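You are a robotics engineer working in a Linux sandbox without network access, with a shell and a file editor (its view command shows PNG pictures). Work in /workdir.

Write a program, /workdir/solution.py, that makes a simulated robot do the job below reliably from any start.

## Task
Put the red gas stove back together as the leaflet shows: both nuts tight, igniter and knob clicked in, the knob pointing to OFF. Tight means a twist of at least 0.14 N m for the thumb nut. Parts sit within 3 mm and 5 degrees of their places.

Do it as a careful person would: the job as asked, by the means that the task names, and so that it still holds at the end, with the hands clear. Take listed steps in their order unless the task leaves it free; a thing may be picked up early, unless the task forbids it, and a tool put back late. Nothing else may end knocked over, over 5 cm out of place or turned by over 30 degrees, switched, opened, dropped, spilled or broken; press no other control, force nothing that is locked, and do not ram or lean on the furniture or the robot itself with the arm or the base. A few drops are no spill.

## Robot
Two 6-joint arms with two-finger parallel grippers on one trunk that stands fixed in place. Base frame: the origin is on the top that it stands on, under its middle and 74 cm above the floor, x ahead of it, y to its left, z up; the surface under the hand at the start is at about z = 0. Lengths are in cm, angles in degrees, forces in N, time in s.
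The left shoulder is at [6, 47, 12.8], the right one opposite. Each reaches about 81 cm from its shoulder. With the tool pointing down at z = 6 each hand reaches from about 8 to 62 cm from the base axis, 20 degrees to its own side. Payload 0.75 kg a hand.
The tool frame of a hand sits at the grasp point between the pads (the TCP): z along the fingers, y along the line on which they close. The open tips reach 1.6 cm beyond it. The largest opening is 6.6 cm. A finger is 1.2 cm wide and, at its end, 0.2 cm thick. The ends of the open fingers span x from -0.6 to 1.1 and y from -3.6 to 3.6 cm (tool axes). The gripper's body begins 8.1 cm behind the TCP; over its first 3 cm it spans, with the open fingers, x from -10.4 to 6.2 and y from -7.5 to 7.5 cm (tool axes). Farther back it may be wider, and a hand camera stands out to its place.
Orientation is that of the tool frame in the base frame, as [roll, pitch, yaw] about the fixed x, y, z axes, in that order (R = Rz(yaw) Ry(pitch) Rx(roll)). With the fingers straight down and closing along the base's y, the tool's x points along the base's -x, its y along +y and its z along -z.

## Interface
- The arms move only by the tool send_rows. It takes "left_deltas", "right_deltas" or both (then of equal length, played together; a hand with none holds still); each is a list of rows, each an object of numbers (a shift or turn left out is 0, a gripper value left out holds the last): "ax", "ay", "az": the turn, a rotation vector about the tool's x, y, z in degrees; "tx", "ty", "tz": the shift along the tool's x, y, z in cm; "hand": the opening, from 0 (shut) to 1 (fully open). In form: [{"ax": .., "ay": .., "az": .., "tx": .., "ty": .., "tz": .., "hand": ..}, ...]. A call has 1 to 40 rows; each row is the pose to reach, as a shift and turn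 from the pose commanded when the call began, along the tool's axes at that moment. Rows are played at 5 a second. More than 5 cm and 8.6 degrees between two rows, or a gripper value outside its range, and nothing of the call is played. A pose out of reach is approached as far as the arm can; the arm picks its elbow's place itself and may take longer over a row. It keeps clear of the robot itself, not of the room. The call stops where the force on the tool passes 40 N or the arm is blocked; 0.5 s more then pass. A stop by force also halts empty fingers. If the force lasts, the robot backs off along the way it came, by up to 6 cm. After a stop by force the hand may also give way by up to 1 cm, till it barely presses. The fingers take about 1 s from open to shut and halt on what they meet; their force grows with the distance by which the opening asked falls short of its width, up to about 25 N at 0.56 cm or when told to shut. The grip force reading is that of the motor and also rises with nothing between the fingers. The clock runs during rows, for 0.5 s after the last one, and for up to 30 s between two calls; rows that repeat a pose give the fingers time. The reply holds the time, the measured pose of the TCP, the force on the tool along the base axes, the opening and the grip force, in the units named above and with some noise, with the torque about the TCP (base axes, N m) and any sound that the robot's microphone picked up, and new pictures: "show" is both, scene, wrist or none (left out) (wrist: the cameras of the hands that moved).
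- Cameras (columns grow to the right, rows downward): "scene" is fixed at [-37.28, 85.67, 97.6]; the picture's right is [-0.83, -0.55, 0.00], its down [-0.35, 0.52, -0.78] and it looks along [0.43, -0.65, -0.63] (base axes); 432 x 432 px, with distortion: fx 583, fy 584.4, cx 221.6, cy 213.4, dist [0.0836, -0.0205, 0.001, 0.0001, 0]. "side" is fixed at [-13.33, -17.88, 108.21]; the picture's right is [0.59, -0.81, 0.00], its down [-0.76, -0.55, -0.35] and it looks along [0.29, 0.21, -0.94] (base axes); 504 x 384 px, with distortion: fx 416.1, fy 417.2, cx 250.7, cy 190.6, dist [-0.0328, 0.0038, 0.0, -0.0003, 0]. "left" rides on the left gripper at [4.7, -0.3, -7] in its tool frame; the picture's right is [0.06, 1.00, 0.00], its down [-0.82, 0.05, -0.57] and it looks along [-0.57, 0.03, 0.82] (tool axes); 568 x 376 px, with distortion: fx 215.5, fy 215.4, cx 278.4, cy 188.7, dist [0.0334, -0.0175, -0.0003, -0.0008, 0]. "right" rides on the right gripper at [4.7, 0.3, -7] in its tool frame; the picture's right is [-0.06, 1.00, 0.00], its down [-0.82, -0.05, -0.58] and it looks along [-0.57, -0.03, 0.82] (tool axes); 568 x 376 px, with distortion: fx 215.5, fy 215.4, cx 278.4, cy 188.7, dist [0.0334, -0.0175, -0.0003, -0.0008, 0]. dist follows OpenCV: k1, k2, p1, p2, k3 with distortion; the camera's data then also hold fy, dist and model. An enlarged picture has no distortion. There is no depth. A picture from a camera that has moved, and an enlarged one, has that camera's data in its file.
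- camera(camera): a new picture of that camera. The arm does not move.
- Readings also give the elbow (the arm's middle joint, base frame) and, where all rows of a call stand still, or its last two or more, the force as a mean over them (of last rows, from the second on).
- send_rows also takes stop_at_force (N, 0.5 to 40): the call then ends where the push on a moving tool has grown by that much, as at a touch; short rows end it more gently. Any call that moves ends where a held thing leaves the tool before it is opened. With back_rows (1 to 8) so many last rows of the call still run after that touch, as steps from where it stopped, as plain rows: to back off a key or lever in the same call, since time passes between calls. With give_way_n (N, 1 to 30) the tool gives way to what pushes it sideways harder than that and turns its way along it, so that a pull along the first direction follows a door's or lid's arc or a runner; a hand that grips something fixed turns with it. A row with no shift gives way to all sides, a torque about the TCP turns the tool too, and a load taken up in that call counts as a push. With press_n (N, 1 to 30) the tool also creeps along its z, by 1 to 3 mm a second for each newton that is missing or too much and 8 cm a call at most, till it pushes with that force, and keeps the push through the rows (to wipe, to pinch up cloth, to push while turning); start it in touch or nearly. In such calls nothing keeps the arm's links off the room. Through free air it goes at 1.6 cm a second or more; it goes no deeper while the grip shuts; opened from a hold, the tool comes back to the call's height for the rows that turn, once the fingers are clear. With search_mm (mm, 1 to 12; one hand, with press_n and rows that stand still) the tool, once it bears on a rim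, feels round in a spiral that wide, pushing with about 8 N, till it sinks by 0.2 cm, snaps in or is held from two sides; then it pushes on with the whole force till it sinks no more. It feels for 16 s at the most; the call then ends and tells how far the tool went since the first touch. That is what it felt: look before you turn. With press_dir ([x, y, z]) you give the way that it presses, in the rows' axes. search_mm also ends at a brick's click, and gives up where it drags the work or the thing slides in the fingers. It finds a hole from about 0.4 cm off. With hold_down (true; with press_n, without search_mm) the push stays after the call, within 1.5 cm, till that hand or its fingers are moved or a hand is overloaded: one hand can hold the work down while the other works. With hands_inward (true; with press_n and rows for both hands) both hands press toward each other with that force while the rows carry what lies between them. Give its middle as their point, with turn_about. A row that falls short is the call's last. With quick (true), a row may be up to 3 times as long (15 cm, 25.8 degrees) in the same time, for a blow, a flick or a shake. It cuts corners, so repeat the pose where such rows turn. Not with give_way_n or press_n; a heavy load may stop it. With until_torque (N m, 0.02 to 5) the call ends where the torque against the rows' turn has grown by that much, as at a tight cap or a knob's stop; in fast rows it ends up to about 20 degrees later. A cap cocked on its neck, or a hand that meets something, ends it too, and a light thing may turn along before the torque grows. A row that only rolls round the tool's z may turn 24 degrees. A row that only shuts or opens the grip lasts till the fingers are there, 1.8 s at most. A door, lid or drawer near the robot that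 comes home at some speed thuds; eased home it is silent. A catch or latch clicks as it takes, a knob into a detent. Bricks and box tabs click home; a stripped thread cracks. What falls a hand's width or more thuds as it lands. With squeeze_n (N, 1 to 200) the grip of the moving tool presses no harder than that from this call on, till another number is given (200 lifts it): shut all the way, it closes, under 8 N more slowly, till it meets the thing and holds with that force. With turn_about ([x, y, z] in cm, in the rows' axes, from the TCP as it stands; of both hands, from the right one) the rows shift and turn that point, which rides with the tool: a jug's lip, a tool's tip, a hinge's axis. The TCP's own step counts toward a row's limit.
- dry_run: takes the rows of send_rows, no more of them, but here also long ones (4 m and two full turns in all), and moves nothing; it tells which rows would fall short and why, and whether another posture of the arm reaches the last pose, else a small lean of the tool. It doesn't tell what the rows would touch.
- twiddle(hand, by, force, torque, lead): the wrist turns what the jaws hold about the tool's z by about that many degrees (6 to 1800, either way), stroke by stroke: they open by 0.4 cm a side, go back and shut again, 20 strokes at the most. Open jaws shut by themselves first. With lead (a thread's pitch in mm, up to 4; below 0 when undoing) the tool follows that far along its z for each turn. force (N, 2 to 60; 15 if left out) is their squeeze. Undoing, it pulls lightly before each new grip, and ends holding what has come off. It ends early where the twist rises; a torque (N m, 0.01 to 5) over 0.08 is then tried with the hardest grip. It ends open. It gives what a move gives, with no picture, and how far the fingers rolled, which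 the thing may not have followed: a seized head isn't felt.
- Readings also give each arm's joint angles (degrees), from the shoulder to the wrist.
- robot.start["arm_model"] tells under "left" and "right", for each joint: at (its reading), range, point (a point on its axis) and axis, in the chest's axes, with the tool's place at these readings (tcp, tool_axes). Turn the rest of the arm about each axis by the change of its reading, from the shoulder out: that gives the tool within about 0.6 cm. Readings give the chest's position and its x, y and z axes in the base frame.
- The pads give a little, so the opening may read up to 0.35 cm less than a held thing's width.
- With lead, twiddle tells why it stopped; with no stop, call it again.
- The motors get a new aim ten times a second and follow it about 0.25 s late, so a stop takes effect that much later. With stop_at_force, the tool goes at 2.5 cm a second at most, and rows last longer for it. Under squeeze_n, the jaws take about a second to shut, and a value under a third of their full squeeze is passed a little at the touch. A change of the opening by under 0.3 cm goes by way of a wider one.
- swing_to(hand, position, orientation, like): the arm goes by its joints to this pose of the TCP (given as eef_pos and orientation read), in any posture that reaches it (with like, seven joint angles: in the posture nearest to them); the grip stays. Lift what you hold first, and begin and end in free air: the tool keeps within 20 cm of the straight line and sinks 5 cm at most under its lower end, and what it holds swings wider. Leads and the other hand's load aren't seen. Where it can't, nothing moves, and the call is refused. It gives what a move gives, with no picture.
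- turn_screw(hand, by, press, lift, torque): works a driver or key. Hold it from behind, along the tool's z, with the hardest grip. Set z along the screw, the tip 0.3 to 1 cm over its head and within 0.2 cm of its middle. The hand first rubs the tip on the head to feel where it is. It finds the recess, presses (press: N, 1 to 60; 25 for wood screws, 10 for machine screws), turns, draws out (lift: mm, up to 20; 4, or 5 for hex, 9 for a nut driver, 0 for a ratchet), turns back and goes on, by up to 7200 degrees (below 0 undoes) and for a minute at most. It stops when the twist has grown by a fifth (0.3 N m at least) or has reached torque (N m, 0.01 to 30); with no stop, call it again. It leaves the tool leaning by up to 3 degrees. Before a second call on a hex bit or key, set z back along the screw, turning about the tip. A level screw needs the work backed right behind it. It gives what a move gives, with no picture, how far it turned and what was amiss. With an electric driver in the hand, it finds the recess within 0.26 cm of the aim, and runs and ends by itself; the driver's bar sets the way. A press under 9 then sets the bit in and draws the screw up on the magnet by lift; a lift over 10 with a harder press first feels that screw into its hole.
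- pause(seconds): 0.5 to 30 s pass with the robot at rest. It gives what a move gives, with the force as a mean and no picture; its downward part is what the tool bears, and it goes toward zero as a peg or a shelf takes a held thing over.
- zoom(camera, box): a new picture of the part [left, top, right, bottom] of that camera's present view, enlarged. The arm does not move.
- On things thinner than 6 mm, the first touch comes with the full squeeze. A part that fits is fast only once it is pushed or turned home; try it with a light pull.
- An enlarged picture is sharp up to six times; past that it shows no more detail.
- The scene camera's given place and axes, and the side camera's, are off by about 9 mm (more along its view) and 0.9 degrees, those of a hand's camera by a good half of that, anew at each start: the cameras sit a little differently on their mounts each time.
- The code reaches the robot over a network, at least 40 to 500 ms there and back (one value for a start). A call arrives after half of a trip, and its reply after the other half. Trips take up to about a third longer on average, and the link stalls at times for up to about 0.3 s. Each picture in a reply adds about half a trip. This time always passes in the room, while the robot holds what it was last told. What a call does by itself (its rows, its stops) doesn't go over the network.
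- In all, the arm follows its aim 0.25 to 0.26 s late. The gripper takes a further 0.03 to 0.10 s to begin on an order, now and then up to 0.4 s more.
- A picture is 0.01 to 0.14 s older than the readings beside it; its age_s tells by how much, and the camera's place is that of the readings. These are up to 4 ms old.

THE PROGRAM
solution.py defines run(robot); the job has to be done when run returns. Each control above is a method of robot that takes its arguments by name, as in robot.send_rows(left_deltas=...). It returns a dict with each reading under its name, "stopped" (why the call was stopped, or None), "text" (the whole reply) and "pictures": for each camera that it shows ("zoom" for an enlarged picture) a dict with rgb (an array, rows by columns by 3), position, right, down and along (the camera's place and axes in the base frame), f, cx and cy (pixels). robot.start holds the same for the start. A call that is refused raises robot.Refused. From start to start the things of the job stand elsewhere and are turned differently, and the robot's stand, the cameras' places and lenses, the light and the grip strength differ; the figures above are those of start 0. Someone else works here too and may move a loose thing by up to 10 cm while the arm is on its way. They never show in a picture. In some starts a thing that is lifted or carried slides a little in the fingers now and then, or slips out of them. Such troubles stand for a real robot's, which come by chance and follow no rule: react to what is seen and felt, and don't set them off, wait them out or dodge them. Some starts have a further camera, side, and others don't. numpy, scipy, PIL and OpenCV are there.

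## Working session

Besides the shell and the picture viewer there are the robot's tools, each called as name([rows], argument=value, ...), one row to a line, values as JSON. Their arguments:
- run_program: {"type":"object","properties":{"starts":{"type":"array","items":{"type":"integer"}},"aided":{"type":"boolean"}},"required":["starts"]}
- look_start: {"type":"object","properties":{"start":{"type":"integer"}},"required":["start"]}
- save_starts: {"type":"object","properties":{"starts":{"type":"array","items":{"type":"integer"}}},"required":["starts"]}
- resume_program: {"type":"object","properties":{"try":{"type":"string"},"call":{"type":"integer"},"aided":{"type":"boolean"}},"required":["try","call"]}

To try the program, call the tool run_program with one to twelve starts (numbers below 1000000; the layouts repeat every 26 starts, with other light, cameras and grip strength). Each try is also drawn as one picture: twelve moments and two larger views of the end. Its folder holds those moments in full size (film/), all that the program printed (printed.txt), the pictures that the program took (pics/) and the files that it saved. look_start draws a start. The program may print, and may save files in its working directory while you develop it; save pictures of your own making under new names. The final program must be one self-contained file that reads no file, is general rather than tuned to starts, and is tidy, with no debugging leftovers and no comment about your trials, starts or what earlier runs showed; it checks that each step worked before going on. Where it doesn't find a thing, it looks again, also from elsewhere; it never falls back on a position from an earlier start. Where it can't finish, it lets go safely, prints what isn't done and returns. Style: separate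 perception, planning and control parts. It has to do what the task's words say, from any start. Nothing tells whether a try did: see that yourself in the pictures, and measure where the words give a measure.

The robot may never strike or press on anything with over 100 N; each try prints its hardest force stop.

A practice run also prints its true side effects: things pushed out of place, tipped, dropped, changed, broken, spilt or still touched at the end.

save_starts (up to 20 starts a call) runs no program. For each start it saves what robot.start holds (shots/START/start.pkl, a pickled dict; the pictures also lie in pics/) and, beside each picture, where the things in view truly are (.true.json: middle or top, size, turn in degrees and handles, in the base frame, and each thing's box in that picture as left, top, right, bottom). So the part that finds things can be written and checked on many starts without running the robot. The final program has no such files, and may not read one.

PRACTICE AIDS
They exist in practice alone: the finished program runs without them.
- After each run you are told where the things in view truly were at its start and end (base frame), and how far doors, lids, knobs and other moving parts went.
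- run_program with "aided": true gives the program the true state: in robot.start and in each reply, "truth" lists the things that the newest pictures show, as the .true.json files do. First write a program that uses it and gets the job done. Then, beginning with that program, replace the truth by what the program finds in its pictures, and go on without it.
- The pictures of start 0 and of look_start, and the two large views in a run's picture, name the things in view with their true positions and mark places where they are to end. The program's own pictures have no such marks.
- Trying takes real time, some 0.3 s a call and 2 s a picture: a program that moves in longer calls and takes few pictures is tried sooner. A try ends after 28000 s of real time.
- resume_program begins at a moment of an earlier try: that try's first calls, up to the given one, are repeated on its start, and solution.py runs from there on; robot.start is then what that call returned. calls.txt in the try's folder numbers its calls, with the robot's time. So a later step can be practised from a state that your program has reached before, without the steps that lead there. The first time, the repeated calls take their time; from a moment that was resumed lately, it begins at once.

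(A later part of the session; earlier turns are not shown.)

```bash
cd /workdir && cat src/90_job.py; cat exp/d1.py
```

```text
# ======================================================================================
# The job
# ======================================================================================

STEPS = ['igniter', 'burner body', 'first nut', 'second nut', 'drip plate', 'flame ring', 'burner cap',
         'first prong', 'second prong', 'third prong', 'fourth prong', 'knob']


def leaflet_steps(scene, arms):
    """Yields (thing, seat, spare seats) in the order of the leaflet."""
    stove, igniter, body, plate, ring, rack = (scene.one(kind) for kind in (CASE, IGNITER, BODY, PLATE, RING, RACK))
    yield (igniter, Seat(stove, shift(*SOCKET, SOCKET_TOP - 1.0), 1.0, clicks=True),
           [Seat(scene.one(BOARD), IGNITER_IN_BOARD, HOLDER_DEPTH)])
    yield body, Seat(stove, shift(z=BRACKET), 0.94), ()

    studs = [Seat(stove, shift(*stud, STUD_TOP - 0.15), 0.15, thread=0.5) for stud in STUDS]
    for nut, stud in best_pairing(scene, arms, scene.all(NUT), studs):
        yield nut, stud, ()

    yield plate, Seat(stove, shift(z=LEDGE), 0.6, (0.15, 0.15), play=1.4), ()
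    yield ring, Seat(body, shift(z=4.15), 0.65, (0.12, 0.12)), ()
    yield scene.one(CAP), Seat(ring, shift(z=1.08), 0.62, (0.12, 0.12)), ()

    shoulder = nearest(arms, rack.frame).chain.shoulder
    slots = sorted((Seat(plate, slot @ shift(z=PLATE_TOP), 1.22, (0.17, 0.1), play=6.5) for slot in SLOTS),
                   key=lambda slot: -distance(slot.frame[:3, 3], shoulder))
    in_rack = [Seat(rack, PRONGS_IN_RACK[0] @ turn(z=end), HOLDER_DEPTH, (0.17, 0.1), play=6.5) for end in (0, 180)]
    for number, prong in enumerate(scene.all(PRONG)):
        yield prong, slots[number], slots[number + 1:] + in_rack

    yield scene.one(KNOB), Seat(stove, shift(*SHAFT, RIM + 0.1) @ turn(z=-90), 1.05, clicks=True), ()


def run(robot):
    fitter, left_to_do = Fitter(robot), list(STEPS)
    try:
        fitter.survey()
        fitter.take_bearings()
        fitter.find_parts()
        for step in leaflet_steps(fitter.scene, fitter.arms):
            fitter.install(*step)
            left_to_do.pop(0)
    except (Trouble, DeadEnd) as trouble:
        print(f'Giving up: {trouble}. Not fitted: {", ".join(left_to_do)}.')
    else:
        print('The stove is put together.')
    finally:
        fitter.wind_up()


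# ---- experiment: drop nuts again and again, read them ----
def _run(robot):
    F=Fitter(robot);F.survey();F.take_bearings();F.find_parts();rng=np.random.default_rng(int(abs(robot.start['left_eef_pos'][0])*1000))
    sc=F.scene;stove=sc.one(CASE);nuts=sc.all(NUT)
    for k in range(9):
        nut=nuts[k%2]
        try:
            for _ in range(3):
                if F.examine(nut): break
                F.miss(nut)
            obstacles=sc.obstacles(nut);arm=nearest(F.arms,nut.frame);best=None
            for g in NUT.grips:
                c,T=best_turn(arm,[nut.frame@s for s in NUT.turns],g,obstacles,best[0] if best else NO_WAY)
                if T is not None: best=(c,T,g)
            if best is None: log('NO GRIP');continue
            if not F.reach_for(nut,Move(arm,best[2],best[1],Seat(None,np.eye(4)),best[0])): continue
            F.lift(nut)
            if k in (4,7): p=apply(stove.frame,(rng.choice([-1,1])*5,rng.uniform(-4,4),10))
            else: p=free_places(sc,nut,[arm],8)[rng.integers(8)][:3,3]+(0,0,rng.uniform(4,8))
            F.go(arm,short_of(arm,p,0,p[2],rng.uniform(-30,30),rng.uniform(-40,40)));arm.set_fingers(4);nut.put(shift(*nut.middle[:2]));F.let_go(4);F.look_round(nut)
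        except (Trouble,DeadEnd) as e:
            log('EXC',e)
            with suppress(Trouble,DeadEnd):
                if not F.empty_hand(nut): F.look_round(nut)
    F.wind_up()
```

```bash
cd /workdir && cat src/00_head.py src/45_sight.py
```

```text
"""Reassembles the red gas stove with two arms, in the order of its leaflet.

Lengths are in cm, angles in degrees, poses are 4 x 4 matrices in the base frame.
"""
import itertools
from contextlib import suppress
from dataclasses import dataclass, field, replace
from functools import lru_cache
from operator import itemgetter

import cv2
import numpy as np
from scipy.optimize import least_squares
from scipy.spatial import ConvexHull
from scipy.spatial.transform import Rotation


class Trouble(Exception):
    """A step did not go as it should."""


class Bump(Trouble):
    """A motion ended because the hand met something."""


class DeadEnd(Exception):
    """The job cannot go on."""


# ======================================================================================
# Geometry
# ======================================================================================

UP = np.array([0.0, 0.0, 1.0])


def unit(v):
    v = np.asarray(v, float)
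    return v / np.maximum(np.linalg.norm(v, axis=-1, keepdims=True), 1e-12)


def wrap(angle, period=360.0):
    return (angle + period / 2) % period - period / 2


def rotation(vector):
    return cv2.Rodrigues(np.radians(np.asarray(vector, float)))[0]


def rotation_vector(matrix):
    return np.degrees(Rotation.from_matrix(matrix[:3, :3]).as_rotvec())


def pose(position=(0, 0, 0), axes=np.eye(3)):
    result = np.eye(4)
    result[:3, :3], result[:3, 3] = axes, position
    return result


def shift(x=0.0, y=0.0, z=0.0):
    return pose((x, y, z))


def turn(x=0.0, y=0.0, z=0.0):
    return pose(axes=rotation((x, y, z)))


def raised(frame, height):
    return shift(z=height) @ frame


def swung(frame, point, vector):
    """The frame turned about a point by a rotation vector."""
    return pose(point, rotation(vector)) @ pose(-point) @ frame


def hand_pose(position, azimuth=0.0, lean=0.0):
    """The tool pointing down, its camera looking along azimuth; a lean points the fingers that way too."""
    return pose(position) @ turn(z=azimuth) @ turn(y=180 - lean)


def inverse(frame):
    return pose(-frame[:3, :3].T @ frame[:3, 3], frame[:3, :3].T)


def apply(frame, points):
    return np.asarray(points, float) @ frame[:3, :3].T + frame[:3, 3]


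def from_vector(vector):
    return pose(vector[:3], rotation(vector[3:]))


def to_vector(frame):
    return np.r_[frame[:3, 3], rotation_vector(frame)]


def heading(vector):
    return np.degrees(np.arctan2(vector[1], vector[0]))


def yaw_of(frame):
    return heading(frame[:3, 0])


def tilt_of(frame):
    return np.degrees(np.arccos(np.clip(frame[2, 2], -1, 1)))


def distance(a, b):
    return float(np.linalg.norm(np.asarray(a, float) - b))


def level_distance(a, b):
    return float(np.hypot(a[0] - b[0], a[1] - b[1]))


def crossing(origins, directions):
    """The point nearest to all these lines."""
    across = [np.eye(3) - np.outer(direction, direction) for direction in directions]
    return np.linalg.lstsq(sum(across), sum(part @ origin for part, origin in zip(across, origins)), rcond=None)[0]


def blend(a, b, share):
    """The pose that share of the way from a to b."""
    return pose(a[:3, 3] + share * (b[:3, 3] - a[:3, 3]),
                a[:3, :3] @ rotation(share * rotation_vector(inverse(a) @ b)))


def levelled(frame):
    """The frame stood upright."""
    return swung(frame, frame[:3, 3], unit(np.cross(frame[:3, 2], UP)) * tilt_of(frame))


def slid(start, end):
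    """The frame start, brought as near to end as shifts and turns about the vertical take it."""
    return pose(end[:3, 3], rotation(UP * rotation_vector(end[:3, :3] @ start[:3, :3].T)) @ start[:3, :3])


def angle_between(a, b):
    return float(np.linalg.norm(rotation_vector(inverse(a) @ b)))




# ======================================================================================
# Perception: keeping the scene up to date
# ======================================================================================

TABLE_TOP = (28, 0), (44, 72)  # middle and half size of where things may be


class Sight:
    """Finds things in views and keeps their poses in step with what the views show."""

    def __init__(self, scene):
        self.scene = scene
        self.refuted = []  # (kind, pose) of what a closer look did not bear out

    def whole(self, thing):
        """The solids of a thing with all that rides on it, and the other bodies."""
        riders = [other for other in self.scene.things if other.rides_on(thing)]
        solids = thing.kind.solids + [solid.moved(inverse(thing.frame) @ rider.frame)
                                      for rider in riders for solid in rider.kind.solids]
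        return solids, self.scene.obstacles(thing, *riders)

    def levels(self, views, thing, middle, half):
        """Yields (chart, height, paints) for the table and, for a thing that may tumble, the ledges on it."""
        yield Chart(views, self.whole(thing)[1], middle, half, 1.0 if thing.kind.size > 30 else 0.5), 0.0, ['table']
        for owner in self.scene.things if thing.kind.lying else ():
            reach = owner.kind.size / 2
            if owner.kind.ledge and (np.abs(owner.middle[:2] - middle) < np.add(half, reach)).all():
                family = [other for other in self.scene.things if other.root is owner.root]
                chart = Chart(views, self.scene.obstacles(thing, *family), owner.middle[:2], (reach, reach), 0.5)
                height, paint = owner.kind.ledge
                yield chart, owner.frame[2, 3] + height, ['floor' if owner.root.kind is CASE else 'table', paint]

    def yaws(self, thing, period):
        """The turns worth trying: the leaflet faces the robot, and the stove, once found, is not turned round."""
        if thing.kind is LEAFLET:
            return -10, 0, 10
        if thing.kind is CASE and thing in self.scene.things:
            return yaw_of(thing.frame) + np.arange(-40, 41, 10)
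        return np.arange(0, period or 1, 10 if thing.kind.size > 5 else 30)

    def rivals(self, views, thing, middle, half):
        """(quality, pose) of the likeliest places of a thing on this part of the table, the best first."""
        kind, (solids, others), found = thing.kind, self.whole(thing), []
        rests = [np.eye(4)] if kind.stands else kind.lying
        for (chart, height, paints), rest in itertools.product(self.levels(views, thing, middle, half), rests):
            period = kind.period if kind.stands else 360
            for place in chart.candidates(solids, raised(rest, height), self.yaws(thing, period), period, 4, paints):
                if self.credit(kind, place, others):
                    quality, frame = verify(views, solids, place, others, 16 if kind.size > 30 else 6)
                    frame = slid(place, raised(frame, place[2, 3] - frame[2, 3]))
                    allowance = (1.5 if kind is NUT else 1.0) * (0.9 if height else 1.0)
                    found.append((quality * allowance * self.credit(kind, frame, others), frame))
        return sorted(found, key=itemgetter(0), reverse=True)

    def credit(self, kind, frame, others):
        """How credible a place is: not in the air or in something else, and hardly where the thing was missed."""
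        middle, foot = apply(frame, kind.middle), apply(frame, kind.skin)[:, 2].min()
        room = min(0.6, 0.8 * (middle[2] - foot))
        if kind.size < 30 and (least_gap(middle[None], others, room) < room
                               or least_gap(np.array([[*middle[:2], foot - 0.1]]), others, 0.1) > 0):
            return 0.0
        return 0.5 ** sum(other is kind and distance(apply(place, kind.middle), middle) < 1.5
                          for other, place in self.refuted)

    def search(self, views, thing, middle=TABLE_TOP[0], half=TABLE_TOP[1], least=0.28):
        """Looks for a thing on the table; tells whether it is there."""
        for quality, frame in self.rivals(views, thing, middle, half)[:1]:
            if quality >= least:
                thing.put(frame)
                return True
        return False

    def relocate(self, views, thing, middle, half):
        """Looks for a thing in its holder and on the table; gives what is still missing, it or its holder, or None."""
        missing = thing.root
        if (thing is not missing or missing.kind is CASE) and self.track_root(views[-1], missing):
            if thing is missing or self.track_astray(views[-2:], thing):
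                return None
            missing = thing
        return None if self.search(views, missing, middle, np.full(2, half + missing.kind.size), 0.33) else missing

    def fit(self, views, thing, pivot, spread, moves=(np.eye(4),), reach=10.0):
        """Fits a thing from these changes of its pose; they and the spread are given along the axes of the pivot."""
        solids, others = self.whole(thing)
        start = thing.frame
        starts = [pivot @ move @ inverse(pivot) @ start for move in moves]
        if thing.kind is NUT and all(view.enlarged for view in views):
            solids, starts = KNURLED, [frame @ turn(z=angle) for frame in starts for angle in (0, 4, 8)]
        fit = best_fit(views, solids, starts, spread, others, reach, pivot=inverse(start) @ pivot)
        if not thing.kind.period:
            fit.frame = fit.frame @ turn(z=-rotation_vector(inverse(start) @ fit.frame)[2])
        return fit

    def track(self, view, thing, across, height, tilt, yaw, least=0.4, step=0.0, reach=10.0):
        """Moves a resting thing to where the view shows it, given these doubts; tells whether it is there."""
        moves, pivot = around(np.eye(4), step)[:9 if step else 1], pose(apply(thing.frame, thing.kind.middle * UP))
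        fit = self.fit([view], thing, pivot, (across, across, height, tilt, tilt, yaw), moves, reach)
        if fit.support < least or fit.points < 12:
            return False
        thing.put(fit.frame if thing.kind is CASE else slid(thing.frame, fit.frame), thing.holder)
        return True

    def track_root(self, view, thing):
        """Corrects the pose of a thing that is on the table; tells whether it is there."""
        if thing.kind is not CASE:
            return self.track(view, thing, 0.6, 0.15, 0.3, 8, step=0.6, least=0.38 if thing.kind is NUT else 0.5)
        before = thing.local
        thing.put(levelled(before))
        found = self.track(view, thing, 0.4, 0.2, 0.5, 1, reach=12, step=0.5, least=0.45)
        if not found:
            thing.put(before)
        return found

    def track_rider(self, view, thing):
        """Corrects the pose of a thing that rests on another; tells whether it is there."""
        return self.track(view, thing, 0.1, 0.1, 0.3, 2, reach=4)

    def track_astray(self, views, thing):
        """Looks for a thing that may have come to rest beside or askew in its seat; tells whether it is there."""
        moves = [raised(move, height) for height in (0.2, 1.0) for move in around(np.eye(4), 0.7)]
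        if thing.kind is PRONG:
            moves += [shift(z=1) @ turn(y=pitch) for pitch in (-20, 20, 45)]
        pivot = thing.frame @ shift(z=thing.kind.middle[2])
        fit = self.fit(views, thing, pivot, (0.5, 0.5, 0.4, 8, 8, 8), moves, views[-1].focal[0] / 25)
        if fit.support < 0.5 or fit.points < 12:
            return False
        thing.put(fit.frame, thing.holder)
        return True

    def track_held(self, view, thing):
        """Corrects the pose of a thing in the hand, where it can slide and turn between the pads.

        A prong is seen edge on, which shows too little for a wide search.
        """
        pivot = thing.holder.frame @ pose(thing.grip.pad)
        fit = self.fit([view], thing, pivot, (0.1, 0.06, 0.1, 1.0, 2.0, 2.0))
        for step, pitch, reach in ((0.3, 8, 16), (0.6, 15, 30)):
            if fit.support < 0.5 and thing.kind is not PRONG:
                moves = [shift(x * step, 0, z * step) for x in (0, -1, 1) for z in (0, 1.4, -1)]
                wide = self.fit([view], thing, pivot, (step, 0.06, step, 1.5, pitch, 2.0), moves, reach)
                fit = wide if wide.support > fit.support + 0.08 else fit
        if fit.support >= 0.3:
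            thing.put(fit.frame, thing.holder)
        return fit.support >= 0.3

    def misfit(self, views, thing):
        """How far, across the lines of sight, and by how many degrees a resting thing is seen to be from its pose."""
        reach = max(view.focal[0] for view in views) / 40 + 4
        fit = self.fit(views, thing, pose(thing.middle), (0.25, 0.25, 0.25, 3, 3, 3), reach=reach)
        if fit.support < 0.4:
            return np.inf, np.inf
        sightlines = unit([thing.middle - view.frame[:3, 3] for view in views])
        offsets = np.cross(apply(fit.frame, thing.kind.middle) - thing.middle, sightlines)
        return np.linalg.norm(offsets, axis=1).max(), angle_between(fit.frame, thing.frame)

    def read_pointer(self, view, knob):
        """Turns the knob's pose by half a turn if its white mark is at the other end."""
        marks = [[(end * x, 0, 2.8) for x in np.linspace(0.5, 1.3, 9)] for end in (1, -1)]
        ahead, behind = view.colours(view.project(apply(knob.frame, marks))).mean((1, 2))
        if behind > ahead:
            knob.local = knob.local @ turn(z=180)

    def read_nut(self, top, side, nut):
        """Finds out where and how a loose nut rests, from enlarged views; tells whether it is there."""
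        rays = [view.rays(brass_spot(view, nut.middle, 1.6)) for view in (top, side)]
        place = crossing([view.frame[:3, 3] for view in (top, side)], rays)
        parallel, yaw = grain(top, place + 0.8 * UP, 0.6)
        rated = []
        for rest in [turn(z=yaw + end) @ NUT.lying[0] for end in (0, 180)] + [np.eye(4), NUT_ON_ITS_HEAD]:
            start = pose(place - apply(rest, NUT.middle)) @ rest
            fit = fit_pose([top, side], NUT.solids, start, (0.3, 0.3, 0.3, 6, 6, 6), self.scene.obstacles(nut),
                           top.focal[0] / 40, inverse(start) @ pose(place))
            rated.append((fit.support + 0.1 * ((parallel > 0.45) == (45 < tilt_of(rest) < 135)), fit.frame, start))
        support, frame, start = max(rated, key=itemgetter(0))
        if support > 0.4:
            nut.put(slid(start, frame))
        return support > 0.4
```

```bash
cd /workdir && cat src/20_models.py
```

```text
# ======================================================================================
# Models of the hand, the stove and its parts; each part's origin is under its middle
# ======================================================================================

FULL_OPENING = 6.6
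TIPS = np.array([0.3, 0.0, 1.6])  # between the fingers' ends, in the tool's frame
PAD = np.array([0.3, 0.0, 1.1])   # where things are held


def finger_section(opening, side, z, x, y):
    return [(TIPS[0] + a, side * (opening / 2 + b), z) for a in x for b in y]


def finger_solids(opening):
    """Both fingers in the tool's frame."""
    solids = []
    for side in (-1, 1):
        end = finger_section(opening, side, TIPS[2], (-0.5, 0.5), (0.0, 0.17))
        middle = finger_section(opening, side, -2.5, (-1.93, 1.29), (0.39, 1.94))
        root = (finger_section(opening, side, -4.3, (-2.6, 1.65), (0.55, 2.7))
                + finger_section(opening, side, -5.4, (-3.0, 2.6), (0.6, 2.8))
                + finger_section(opening, side, -8.0, (-3.0, 2.6), (0.6, 2.8)))
        solids += [Block(end + middle, 'finger'), Block(middle + root, 'finger', traced=False)]
    return solids


def grid(x, y, z, step):
    """Points that fill a box."""
    return np.array(list(itertools.product(*(np.linspace(a, b, int((b - a) / step) + 2) for a, b in (x, y, z)))))


@lru_cache
def finger_points(opening):
    """Points on the fingers, in the tool's frame."""
    points = []
    for z in np.r_[np.linspace(TIPS[2], -2.5, 11), np.linspace(-3.4, -8, 6)]:
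        back, front, inner, outer = (np.interp(-z, (-TIPS[2], 2.5, 4.3, 5.4), row) for row in (
            (-0.5, -1.93, -2.6, -3.0), (0.5, 1.29, 1.65, 2.6), (0.0, 0.39, 0.55, 0.6), (0.17, 1.94, 2.7, 2.8)))
        for side in (-1, 1):
            points += finger_section(opening, side, z, np.linspace(back, front, 5), (inner, outer))
    return np.array(points)


HAND_POINTS = np.concatenate([grid((-10.4, 6.2), (-3.5, 3.5), (-12, -8.1), 2.5), grid((3.2, 6.2), (-2, 2), (-7, -6), 2),
                              grid((-3.5, 3.5), (-7.5, 7.5), (-12, -8.1), 2.5), grid((-3, 3), (-3, 3), (-22, -14), 3)])


def robot_solids(shoulders):
    """The pole in the middle and the arms' stands."""
    solids = [Lathe([(0, 0), (5.3, 0), (5.3, 5), (4, 12), (3, 60), (0, 60)], 'finger')]
    for x, y, _ in shoulders:
        solids += [Lathe([(0, 0), (10.8, 0), (10.8, 1.2), (6.5, 1.2), (6.5, 16), (0, 16)], 'finger', (x, y)),
                   box((x - 21, x), (y - 5.5, y + 5.5), (0, 6), 'finger')]
    return solids


def hole(radius, z, at=(0, 0)):
    return Lathe([(radius, z + 0.01), (0, z + 0.01)], 'unknown', at=at)


# The stove's origin is under the burner, x points to the gas canister and -y to the word OFF.
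FOOT, FLOOR, BRACKET, SOCKET_TOP, LEDGE, RIM, SHAFT_TOP = 1.51, 1.79, 2.59, 3.91, 5.95, 6.55, 7.7
STUDS = (0.0, -5.8), (0.0, 5.8)
SOCKET, SHAFT = (4.0, 0.0), (14.87, -7.25)
STUD_TOP = 3.53


def case_solids():
    well, walls = 9.45, (FOOT, RIM)
    arch = [(14.8 + 4.7 * np.cos(a), 4.27 + 4.23 * np.sin(a)) for a in np.linspace(0, np.pi, 17)]
    solids = [box((-well, well), (-well, well), (FOOT, FLOOR), 'floor'),
              box((-1.58, 1.58), (-7.6, 7.6), (BRACKET - 0.2, BRACKET), 'steel'),
              box((10.12, 19.54), (-11.3, -4.51), (FOOT, RIM - 0.03), 'black', bevel=0.2),
              slab([(10.1, FOOT), (19.5, FOOT), *arch], (-4.34, 11.27), 'red', traced=False),
              Lathe([(0.75, FLOOR), (0.75, SOCKET_TOP), (0.345, SOCKET_TOP), (0.345, 2.5), (0, 2.5)], 'black', SOCKET),
              Lathe([(0.39, BRACKET), (0.39, 3.15), (0.27, 3.45), (0, 3.45)], 'brass'),
              Lathe([(0.29, RIM), (0.29, SHAFT_TOP - 0.15), (0.2, SHAFT_TOP), (0, SHAFT_TOP)], 'brass', SHAFT)]
    for side, stud in zip((-1, 1), STUDS):
        solids += [box((-10.12, 10.12), (side * well, side * 11.3), walls, 'red', bevel=0.1),
                   box((side * well, side * 10.12), (-well, well), walls, 'red', bevel=0.1),
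                   Lathe([(0.285, BRACKET), (0.285, STUD_TOP - 0.15), (0.2, STUD_TOP), (0, STUD_TOP)], 'steel', stud),
                   *(box((end * 7.04, end * well), (side * 7.04, side * well), (LEDGE - 0.1, LEDGE), 'steel')
                     for end in (-1, 1))]
    return solids


def body_solids():
    return [box((-1.39, 1.39), (-7.2, 7.2), (0, 0.26), 'cast'), *(hole(0.39, 0.26, stud) for stud in STUDS),
            Lathe([(1.33, 0.26), (1.33, 3.72), (2.8, 3.72), (2.8, 4.8), (2.27, 4.8), (2.27, 4.04),
                   (0.9, 4.04), (0.9, 0.4), (0, 0.4)], 'cast')]


SLOTS = [turn(z=45 + 90 * n) @ shift(10.02) @ turn(z=180) for n in range(4)]
PLATE_TOP, SLOT_TOP = 0.25, 1.47


def plate_solids():
    solids = [box((-9.25, 9.25), (-9.25, 9.25), (0, PLATE_TOP), 'steel', bore=5.3),
              Lathe([(5.19, 0), (5.5, 0), (5.5, PLATE_TOP), (5.5, 2.0), (5.19, 2.0), (5.19, 0)], 'steel')]
    for slot in SLOTS:
        solids += [box((-1.43, 1.43), (-0.5, 0.5), (PLATE_TOP, SLOT_TOP), 'steel', slot),
                   box((-1.24, 1.24), (-0.29, 0.29), (SLOT_TOP, SLOT_TOP + 0.01), 'unknown', slot)]
    return solids


def ring_solids():
    return [Lathe([(1.62, 0), (2.2, 0), (2.2, 0.6), (2.75, 0.6), (2.9, 1.7), (1.62, 1.7), (1.62, 0)], 'brass')]


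def cap_solids():
    return [Lathe([(0, 0), (1.55, 0), (1.55, 0.95), (2.8, 0.95), (2.8, 1.26), (0, 1.6)], 'black')]


def knob_solids():
    """The pointer lies along +x."""
    return [rod(1.8, (0, 1.18), 'black'), box((-1.71, 1.71), (-0.55, 0.55), (0.9, 2.8), 'black', bevel=0.2),
            box((0.2, 1.47), (-0.16, 0.16), (2.8, 2.81), 'white')]


def nut_solids():
    return [Lathe([(0.33, 0), (0.73, 0), (0.73, 0.35), (1.06, 0.6), (1.06, 1.52), (0.33, 1.6), (0.33, 0)], 'brass'),
            hole(0.33, 1.6), Lathe([(0, -0.01), (0.33, -0.01)], 'unknown')]


def knurled_solids():
    """The nut with its thirty teeth, as an enlarged picture shows it."""
    teeth = [(*radius * rotation((angle + end) * UP)[:2, 0], z) for end in (0, 180) for z in (0.53, 1.53)
             for radius, angle in ((1.015, -6), (1.107, 0), (1.015, 6))]
    return [*(Block(apply(turn(z=angle), teeth), 'unknown') for angle in range(0, 180, 12)),
            rod(0.73, (0, 0.53), 'brass'), Lathe([(0.9, 1.53), (0.4, 1.6), (0, 1.6)], 'brass', traced=False),
            *nut_solids()[1:]]


def igniter_solids():
    return [Lathe([(0, 0), (0.3, 0), (0.3, 1.05), (0, 1.05)], 'unknown', traced=False),
            Lathe([(0, 1.05), (0.6, 1.05), (0.6, 3.78), (0.4, 4.2), (0, 4.2)], 'white'), rod(0.11, (4.2, 5.5), 'cast')]


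def prong_solids():
    """The origin is under the tab and the long arm lies along +x."""
    sides = (-0.15, 0.15)
    return [slab([(-1.1, 0), (1.1, 0), (1.1, 1.9), (-1.1, 1.9)], sides, 'black'),
            slab([(-1.1, 1.83), (1.1, 1.83), (2.0, 3.24), (2.0, 4.3), (-2.0, 4.3), (-2.0, 3.01)], sides, 'black'),
            slab([(1.99, 3.24), (6.0, 3.74), (6.0, 4.3), (1.99, 4.3)], sides, 'black')]


HOLDER_DEPTH = 1.07
IGNITER_IN_BOARD = shift(z=0.8)
PRONGS_IN_RACK = [shift(y=y, z=1.2) for y in (-6, -2, 2, 6)]


def board_solids():
    """The origin is under the igniter's holder."""
    return [box((-14.5, 2.5), (-2.2, 2.2), (0, 0.55), 'wood'), rod(1.1, (0.55, 1.86), 'wood')]


def rack_solids():
    return [box((-2.5, 4.5), (-8, 8), (0, 1.12), 'wood'),
            *(box((-1.63, 1.63), (-0.68, 0.68), (-0.08, 1.15), 'wood', seat) for seat in PRONGS_IN_RACK)]


def leaflet_solids():
    """The origin is at the middle of its foot; it leans toward +x."""
    return [slab([(0, 0), (0.4, 0), (13.6, 26.3), (13.2, 26.5)], (-21, 21), 'white')]


@dataclass
class Grip:
    """A way to hold a thing."""

    tool: np.ndarray    # in the thing's frame
    pad: np.ndarray     # the point of the tool that is at the thing
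    width: float        # between the pads when they hold it
    gape: float         # opening of the fingers round it
    short: float = 0.0  # how far above its seat the thing has to be let go


def grips(point, width, gape, headings=(0, 180), leans=range(-40, 41, 8), pad=PAD):
    """The grips across a point of a thing, with the hand at these headings and leans."""
    return [Grip(hand_pose(point, azimuth, lean) @ pose(np.negative(pad)), np.array(pad), width, gape)
            for azimuth in headings for lean in leans]


def tab_grips():
    """The grips on a prong that lies flat: the corners of the leaning fingers pinch the edges of its tab."""
    found = []
    for side, lean in itertools.product((-1, 1), (-50, -45, -40, 40, 45, 50)):
        tips = (0, side * (0.5 * np.cos(np.radians(lean)) - 0.08), 1.15)
        found.append(Grip(hand_pose(tips, -90 * side * np.sign(lean), lean) @ pose(-TIPS), TIPS, 2.12, 3.0, 0.5))
    return found


@dataclass(eq=False)
class Kind:
    """A kind of thing, the ways to hold it and the ways in which it rests on the table."""

    name: str
    solids: list
    period: float = 360.0  # the turn after which it looks the same; 0 for a round thing
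    grips: list = ()
    stands: bool = True    # whether it stays upright on the table
    lying: tuple = ()      # its poses when it has fallen over
    slack: float = 0.0     # from what tilt it drops back into such a pose
    ledge: tuple = ()      # height and paint of a level face on which small things may rest

    def __post_init__(self):
        self.skin = np.concatenate([solid.skin(1.0) for solid in self.solids])
        self.middle = (self.skin.min(0) + self.skin.max(0)) / 2
        self.size = 2 * np.linalg.norm(self.skin - self.middle, axis=1).max()
        self.turns = [turn(z=angle) for angle in np.arange(0, 360, self.period or 15)]


CASE = Kind('stove', case_solids(), ledge=(FLOOR, 'floor'))
LEAFLET = Kind('leaflet', leaflet_solids())
BOARD = Kind('parts board', board_solids(), ledge=(0.55, 'wood'))
RACK = Kind('prong rack', rack_solids(), ledge=(1.12, 'wood'))
IGNITER = Kind('igniter', igniter_solids(), 0, grips((0, 0, 2.35), 1.1, 3.2, (0,), range(-64, 65, 8), (0.3, 0, 1.35)),
               stands=False, lying=(shift(x=-2.6, z=0.6) @ turn(y=90),))
BODY = Kind('burner body', body_solids(), 180, grips((0, 0, 4.1), 5.56, FULL_OPENING, range(0, 180, 15)),
            ledge=(0.26, 'cast'))
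NUT = Kind('thumb nut', nut_solids(), 0, grips((0, 0, 1.0), 2.08, 3.4, (0,), range(-176, 181, 8), (0, 0, 1.1)),
           lying=(shift(x=-0.8, z=1.06) @ turn(y=90),), slack=20)
NUT_ON_ITS_HEAD = shift(z=1.6) @ turn(y=180)
KNURLED = knurled_solids()
PLATE = Kind('drip plate', plate_solids(), 90,
             [grip for angle in range(-30, 31, 15)
              for grip in grips(rotation(angle * UP) @ (5.35, 0, 1.15), 0.26, 2.2, (angle + 90, angle - 90))],
             ledge=(PLATE_TOP, 'steel'))
RING = Kind('flame ring', ring_solids(), 0, grips((0, 0, 1.15), 5.7, FULL_OPENING, (0,)))
CAP = Kind('burner cap', cap_solids(), 0, grips((0, 0, 1.05), 5.48, FULL_OPENING, (0,)))
PRONG = Kind('pan prong', prong_solids(), 360, grips((0.3, 0, 2.8), 0.2, 2.0) + tab_grips(), stands=False,
             lying=tuple(shift(-2, side * 2.15, 0.15) @ turn(x=side * 90) for side in (-1, 1)))
KNOB = Kind('stove knob', knob_solids(), 360, grips((0, 0, 2.0), 1.05, 3.0))


class Thing:
    """A thing and its pose, given in the frame of what holds it: another thing, a hand or, if None, the table."""

    def __init__(self, kind, local, holder=None, home=None):
        self.kind, self.local, self.holder = kind, local, holder
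        self.home = home  # the seat in which it last rested well
        self.grip = None  # how it is or was last held

    @property
    def frame(self):
        return self.local if self.holder is None else self.holder.frame @ self.local

    @property
    def middle(self):
        return apply(self.frame, self.kind.middle)

    @property
    def skin(self):
        return apply(self.frame, self.kind.skin)

    @property
    def root(self):
        """The thing at the bottom of the stack."""
        return self.holder.root if isinstance(self.holder, Thing) else self

    def put(self, frame, holder=None):
        self.local = from_vector(to_vector(frame if holder is None else inverse(holder.frame) @ frame))
        self.holder = holder

    def rides_on(self, other):
        return self.holder is other or (isinstance(self.holder, Thing) and self.holder.rides_on(other))


@dataclass
class Seat:
    """A place for a thing, in the frame of its holder."""

    holder: Thing
    local: np.ndarray
    depth: float = 0.0          # how far the thing sinks after it first meets the holder
    peck: tuple = (0.09, 0.09)  # how far beside the seat to aim when it does not sink
    play: float = 5.5           # how far it may be askew there
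    thread: float = 0.0         # how far it is then screwed down
    clicks: bool = False

    @property
    def frame(self):
        return self.local if self.holder is None else self.holder.frame @ self.local


class Scene:
    """What is known to be on the table."""

    def __init__(self, shoulders):
        self.robot = (robot_solids(shoulders), np.eye(4))
        self.things = []

    def all(self, kind):
        return [thing for thing in self.things if thing.kind is kind]

    def one(self, kind):
        return next(iter(self.all(kind)), None)

    def bodies(self, *left_out):
        return [(thing.kind.solids, thing.frame) for thing in self.things if thing not in left_out]

    def obstacles(self, *left_out):
        return [*self.bodies(*left_out), self.robot]
```

```bash
cd /workdir && grep "read_nut\|EXC\|NO GRIP\|TROUBLE\|!!" runs/021_start181/dev.txt runs/021_start167/dev.txt| cut -c1-230 | sed 's/runs.021_//' | head -60; cat exp/watch.py
```

```text
start181/dev.txt:  24   110   read_nut 2 True tilt 0->0 moved [-0.03 -0.21  0.05] turned 0 TRUE [-26.   22.    0.8] foot 0.0 yaw -7 tilt 0 (mine [-26.2  21.9   0.9] y-98 t0)
start181/dev.txt:  41   152   read_nut 6 True tilt 0->90 moved [ 0.16 -0.19  0.41] turned 170 TRUE [-20.2  17.1   1. ] foot -0.3 yaw -175 tilt 90 (mine [-20.3  17.1   1.2] y-58 t90)
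start181/dev.txt:  63   202   read_nut 11 True tilt 0->0 moved [-0.02 -0.06  0.15] turned 0 TRUE [-54.2  -2.9   0.8] foot 0.0 yaw -30 tilt 0 (mine [-54.2  -3.2   1. ] y-98 t0)
start181/dev.txt:  81   262   !! right None right hand out of reach, approached as far as the arm can: row 22 (row 22: joint 1, 6 at its end (1 is at the shoulder); short by 0.5 cm and 4.0 degrees) w 6.59 at [ -1.7 -46.5 
start181/dev.txt:  82   262   read_nut 15 True tilt 0->0 moved [ 0.36 -0.03  0.33] turned 0 TRUE [-48.5  19.9   1. ] foot -0.5 yaw -148 tilt 56 (mine [-48.6  19.5   1.1] y-98 t0)
start181/dev.txt: 100   321   read_nut 19 True tilt 0->90 moved [ 0.02 -0.23  0.55] turned 121 TRUE [-52.1  -0.6   1. ] foot 0.0 yaw 85 tilt 90 (mine [-52.1  -0.9   1.4] y-58 t90)
start181/dev.txt: 112   355   !! right None right hand out of reach, approached as far as the arm can: row 6 (row 6: joint 5 at its end (1 is at the shoulder); short by 0.6 cm and 0.0 degrees) w 3.97 at [31.6 -6.2 12.6]
start181/dev.txt: 120   372   read_nut 24 True tilt 0->0 moved [-0.09  0.05  0.14] turned 0 TRUE [-49.2   9.4   0.8] foot 0.0 yaw 10 tilt 0 (mine [-49.2   9.3   0.9] y-98 t0)
start181/dev.txt: 129   398   !! right None heard: thud w 3.96 at [ 49.4 -50.    4.7]
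start181/dev.txt: 130   399   !! right None heard: thud w 3.96 at [ 49.4 -50.    4.7]
start181/dev.txt: 147   452   read_nut 28 True tilt 0->0 moved [ 0.48 -0.54  0.14] turned 0 TRUE [-5.6  8.2  2.6] foot 1.8 yaw 150 tilt 0 (mine [-5.6  8.3  2.7] y-98 t0)
start181/dev.txt: 149   462   !! right stopped in row 10 (right hand): the force on the tool passed its limit at 45 N (the readings are from after the stop); the commanded pose is now the measured one stops so far: 1, the
start181/dev.txt: 149   462 TROUBLE Bump the right hand has met something 
start181/dev.txt: 149   462 EXC the right hand has met something
start181/dev.txt: 160   491   read_nut 31 False tilt 0->0 moved [0. 0. 0.] turned 0 TRUE [-5.6  8.2  2.6] foot 1.8 yaw 150 tilt 0 (mine [55.6  9.1  0.8] y-98 t0)
start181/dev.txt: 189   596 EXC the thumb nut is nowhere to be seen
start181/dev.txt: 225   790   read_nut 33 True tilt 0->0 moved [ 0.45 -0.51  0.2 ] turned 0 TRUE [-5.6  8.2  2.6] foot 1.8 yaw 150 tilt 0 (mine [-5.6  8.3  2.8] y-98 t0)
start181/dev.txt: 227   799   !! right stopped in row 10 (right hand): the force on the tool passed its limit at 48 N (the readings are from after the stop); the commanded pose is now the measured one stops so far: 2, the
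start181/dev.txt: 227   799 TROUBLE Bump the right hand has met something 
start181/dev.txt: 227   799 EXC the right hand has met something
start167/dev.txt:  24   112   read_nut 2 True tilt 0->0 moved [ 0.17 -0.06 -0.1 ] turned 0 TRUE [ 11.3 -44.    0.8] foot 0.0 yaw 107 tilt 0 (mine [ 11.6 -44.    0.7] y-2 t0)
start167/dev.txt:  49   176   read_nut 6 True tilt 0->90 moved [-0.22  0.08  0.32] turned 90 TRUE [  2.9 -20.8   1. ] foot 0.0 yaw -96 tilt 90 (mine [  3.  -20.8   1.1] y-109 t90)
start167/dev.txt:  67   226   read_nut 10 True tilt 0->90 moved [0.45 0.2  0.08] turned 165 TRUE [ 20.2 -52.3   1. ] foot -0.3 yaw -72 tilt 90 (mine [ 20.7 -52.    0.9] y-109 t90)
start167/dev.txt:  84   282   read_nut 14 True tilt 0->180 moved [-0.08 -0.06  0.14] turned 180 TRUE [-17.3 -19.8   0.8] foot 0.0 yaw 46 tilt 180 (mine [-17.1 -20.    1. ] y178 t180)
start167/dev.txt: 111   348   read_nut 19 True tilt 0->0 moved [-0.12 -0.02  0.3 ] turned 0 TRUE [-22.8  -3.4   1. ] foot -0.6 yaw 133 tilt 56 (mine [-23.1  -3.7   1.1] y-2 t0)
start167/dev.txt: 130   406   read_nut 23 False tilt 0->0 moved [0. 0. 0.] turned 0 TRUE [-13.6   4.9   1. ] foot -0.6 yaw -43 tilt 56 (mine [-13.6   4.6   0.8] y-2 t0)
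start167/dev.txt: 164   564   read_nut 25 False tilt 0->0 moved [0. 0. 0.] turned 0 TRUE [-13.6   4.9   1. ] foot -0.6 yaw -43 tilt 56 (mine [-13.6   5.    0.8] y-2 t0)
start167/dev.txt: 193   680 EXC the thumb nut is nowhere to be seen
start167/dev.txt: 230   878   read_nut 27 True tilt 0->180 moved [-0.14  0.01  0.26] turned 180 TRUE [7.9 3.9 2.6] foot 1.8 yaw 106 tilt 180 (mine [7.7 4.  2.9] y178 t180)
start167/dev.txt: 263   962   read_nut 33 True tilt 0->0 moved [ 0.03 -0.17  0.36] turned 0 TRUE [-13.7   4.1   1. ] foot -0.6 yaw -42 tilt 56 (mine [-13.6   4.9   1.2] y-2 t0)
start167/dev.txt: 263   962 NO GRIP
start167/dev.txt: 267   974   read_nut 35 True tilt 0->0 moved [-0.02 -0.05  0.06] turned 0 TRUE [-15.8 -12.9   0.8] foot 0.0 yaw 177 tilt 0 (mine [-15.9 -12.4   0.9] y-2 t0)


# ---- development watch: logs fits, compares with truth ----
import sys, traceback
LOG=open('dev.txt','w');CUR={};NF=[0];FITS=[]
def log(*a): print('%4d %5.0f'%(CUR['R'].n,CUR['R'].state.get('time_s',0)),*a,file=LOG,flush=True)
def v2s(v): return '['+' '.join('%.2f'%x for x in v[:3])+'|'+' '.join('%.1f'%x for x in v[3:])+']'
def short(t): return t.kind.name.split()[-1]
def keep(name,fit,thing,start,others):
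    for k,t in enumerate(fit.traces):
        NF[0]+=1
        im=t.view.rgb.copy(); uv=t.view.project(apply(fit.frame,t.points)); w=t.match(fit.frame,1.5)[1]
        for p,q in zip(uv,w): cv2.circle(im,tuple(int(round(c*16)) for c in p),12,(0,255,0) if q>.15 else (255,0,255),-1,cv2.LINE_AA,4)
        cv2.imwrite(f'fit_{NF[0]:03d}_{name}.jpg',im[:,:,::-1],[1,92])
        keep_view(name,t.view,thing,start,fit.frame,fit.support)
    return NF[0]
def keep_view(name,v,thing,start,frame,support):
    FITS.append(dict(n=NF[0],name=name,call=CUR['R'].n,rgb=v.rgb,focal=v.focal,centre=v.centre,lens=v.lens,frame=v.frame,table=v.table,truth=true_one(thing),stove=TR.get('stove'),fingers=[(distance(f[0].corners[:4].mean(0),f[2].corners[:4].mean(0))-.17,T) for f,T in v.fingers],start=start,fit=frame,support=support,things=[(o.kind.name,o.frame,o is thing,o.rides_on(thing)) for o in CUR['F'].scene.things]))
_fit=Sight.fit
def fit_(s,views,thing,*a,**k):
    st=thing.frame;f=_fit(s,views,thing,*a,**k);n=keep(short(thing)+'_held'*isinstance(thing.holder,Arm),f,thing,st,None)
    log('  fit',n,short(thing),'x%d'%len(views) if len(views)>1 else '','%.2f/%d'%(f.support,f.points),v2s(np.r_[f.frame[:3,3]-st[:3,3],rotation_vector(f.frame[:3,:3]@st[:3,:3].T)]),'z %.2f'%(f.frame[2,3]-(thing.root.frame[2,3] if thing.root is not thing else 0)));return f
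Sight.fit=fit_
_th=Sight.track_held
def th_(s,view,thing,*a,**k):
    l0=thing.local.copy();ok=_th(s,view,thing,*a,**k);p=apply(inverse(l0),thing.grip.pad)
    log('  held',short(thing),ok,v2s(np.r_[apply(thing.local,p)-thing.grip.pad,rotation_vector(thing.local[:3,:3]@l0[:3,:3].T)]));return ok
Sight.track_held=th_
_rn=Sight.read_nut
def rn_(s,whole,close,nut):
    st=nut.frame;r=_rn(s,whole,close,nut)
    for nm,v in (('nuttop',whole),('nutside',close)):
        NF[0]+=1;keep_view(nm,v,nut,st,nut.frame,0);cv2.imwrite(f'fit_{NF[0]:03d}_{nm}.jpg',v.rgb[:,:,::-1],[1,92])
    log('  read_nut',NF[0],r,'tilt %.0f->%.0f'%(tilt_of(st),tilt_of(nut.frame)),'moved',(nut.middle-apply(st,NUT.middle)).round(2),'turned %.0f'%angle_between(st,nut.frame),'TRUE',true_rel(nut));return r
Sight.read_nut=rn_
_riv=Sight.rivals
def riv_(s,views,thing,*a,**k):
    r=_riv(s,views,thing,*a,**k);log('  rivals',short(thing),len(views),' '.join('%.2f(%.0f,%.0f,%.1f,y%.0f,t%.0f)'%(q,*f[:3,3],yaw_of(f),tilt_of(f)) for q,f in r[:3]));return r
Sight.rivals=riv_
def watch(cls,name,before=None,after=None):
    old=getattr(cls,name)
    def new(s,*a,**k):
        if before: log(name,before(s,*a,**k))
        r=old(s,*a,**k)
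        if after: log('  '+name,after(s,r,*a,**k))
        return r
    setattr(cls,name,new)
def e2s(a,goal,pt): return '[%.2f %.2f %.2f]'%tuple(a.error(goal,pt))
def snd(a): return ' '.join(l for l in a.reply['text'].splitlines() if l.startswith('heard'))
def lean_of(T): return 180-tilt_of(T)
def where(seat): return short(seat.holder) if seat.holder else 'table %s t%.0f'%(seat.frame[:2,3].round(0),tilt_of(seat.frame))
watch(Fitter,'reach_for',lambda s,t,m:f'{short(t)} {m.arm.side} lean {lean_of(m.source@m.grip.tool):.0f} cost {m.cost:.1f} to {where(m.seat)}',lambda s,r,t,m:f'{r}')
watch(Fitter,'lift',None,lambda s,r,t:f'{short(t)} width {s.arm.opening}')
watch(Fitter,'put',lambda s,t,seat:f'{short(t)} {t.holder.side} to {where(seat)}',lambda s,r,t,seat:f'{s.arm.sounds[-2:]} lean {lean_of(s.arm.frame):.0f}')
watch(Fitter,'release',None,lambda s,r,t,seat,*a:f'{short(t)} {r} {v2s(to_vector(inverse(seat.frame)@t.frame))} TRUE {true_rel(t)}')
TR={}
def true_one(t):
    T=[x for e in CUR['R'].log[-4:] for x in e['r'].get('truth') or ()];st=[x for x in T if x['name']=='red stove case']
    if st: TR['stove']=true_frame(st[-1])
    c=[x for x in T if NAMES.get(x['name']) is t.kind]
    if not c or 'stove' not in TR: return None
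    mine=apply(inverse(CUR['F'].scene.one(CASE).frame),t.middle);return min(c[::-1],key=lambda x:distance(apply(inverse(TR['stove']),x['centre']),mine))
def true_rel(t):
    x=true_one(t)
    if x is None: return '-'
    S=inverse(CUR['F'].scene.one(CASE).frame)
    return '%s foot %.1f yaw %.0f tilt %s (mine %s y%.0f t%.0f)'%(apply(inverse(TR['stove']),x['centre']).round(1),x['foot_top_z'][0],wrap(x['yaw']-yaw_of(TR['stove'])),x['tilt'],apply(S,t.middle).round(1),yaw_of(S@t.frame),tilt_of(t.frame))
watch(Sight,'misfit',None,lambda s,r,v,t:'%s %.2f %.1f'%(short(t),*r))
watch(Fitter,'empty_hand',lambda s,t:f'{short(t)} TRUE {true_rel(t)}',lambda s,r,t:r)
watch(Fitter,'hunt',lambda s,t:short(t))
TW=[]
_roll=Arm.roll
def roll_(s,angle,*a,**k):
    r=_roll(s,angle,*a,**k)
    if 'until_torque' in k: TW.append('%.2f%s'%(s.reply[s.side+'_wrist_torque'][2],'!'*r)+('(w%.2f)'%s.opening)*(not s.holds(NUT.grips[0])))
    return r
Arm.roll=roll_
def tw_(*a):
    t=' '.join(TW);TW.clear();return t
watch(Fitter,'screw_down',None,tw_)
_note=Arm.note
def note_(s,r):
    _note(s,r)
    if 'R' in CUR and r.get('stopped') and 'torque grew' not in r['stopped'] or 'heard' in r['text'] or 'out of reach' in r['text']: log('  !!',s.side,r.get('stopped'),extra_text(r)[:200],'w',s.opening,'at',s.frame[:3,3].round(1))
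Arm.note=note_
def ti_(s,m): Exception.__init__(s,m);log('TROUBLE',type(s).__name__,m,tw_())
Trouble.__init__=ti_
watch(Fitter,'look_round',lambda s,t:short(t))
watch(Fitter,'calibrate',None,lambda s,r,a,st:f'{a.side} off {a.offsets.round(1)} {v2s(to_vector(r))}')
watch(Arm,'settle',None,lambda s,r,g,p,*a,**k:e2s(s,g,p))
watch(Arm,'land',None,lambda s,r,g,p,*a,**k:e2s(s,g,p)+snd(s))
watch(Arm,'sink',None,lambda s,r,g,p:e2s(s,g,p)+snd(s)+str(s.reply[s.side+'_ft_force']))
watch(Arm,'press',None,lambda s,r,f,p:f'{f} z {apply(s.frame,p)[2]:.2f} {snd(s)}')
_sp=spot_stove
def spot_stove(view,guess):
    f=_sp(view,guess);log('  spot %.2f'%f.support,v2s(to_vector(inverse(guess)@f.frame)));return f
def extra_text(r): return ' | '.join(l for l in r['text'].splitlines() if not l.startswith(('left_','right_','chest','time_s')) and 'joints allow' not in l)
def finish(R):
    for e in R.log:
        for p in (e['r'].get('pictures') or {}).values():
            if not e['tag'].startswith('keep'): p.pop('rgb',None) if e['r'] is not R.start else None
    R.save();pickle.dump(FITS,open('fits.pkl','wb'))
def check_truth(F,R):
    T={}
    for r in [R.start]+[e['r'] for e in R.log]:
        for t in r.get('truth') or (): T[(t['name'],round(t['centre'][0]),round(t['centre'][1]))]=t
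    T=[(NAMES[t['name']],true_frame(t)) for t in T.values() if t['name'] in NAMES]
    st=[f for k,f in T if k is CASE]
    if not st: return
    fix=F.scene.one(CASE).frame@inverse(st[0]);txt='stove '+v2s(to_vector(inverse(st[0])@F.scene.one(CASE).frame))
    for t in F.scene.things:
        if t.holder is None and t.kind is not CASE:
            c=[fix@f for k,f in T if k is t.kind]
            if not c: continue
            f=min(c,key=lambda f:distance(f[:2,3],t.frame[:2,3]));d=distance(f[:2,3],t.frame[:2,3]);a=wrap(yaw_of(f)-yaw_of(t.frame),t.kind.period or 1e-3)
            txt+=f' {short(t)} {d:.1f}/{a:.0f}'
            if d>2.5 or abs(a)>15 and t.kind is not KNOB: txt+='!!';print('WRONG',short(t))
    log(txt)
```

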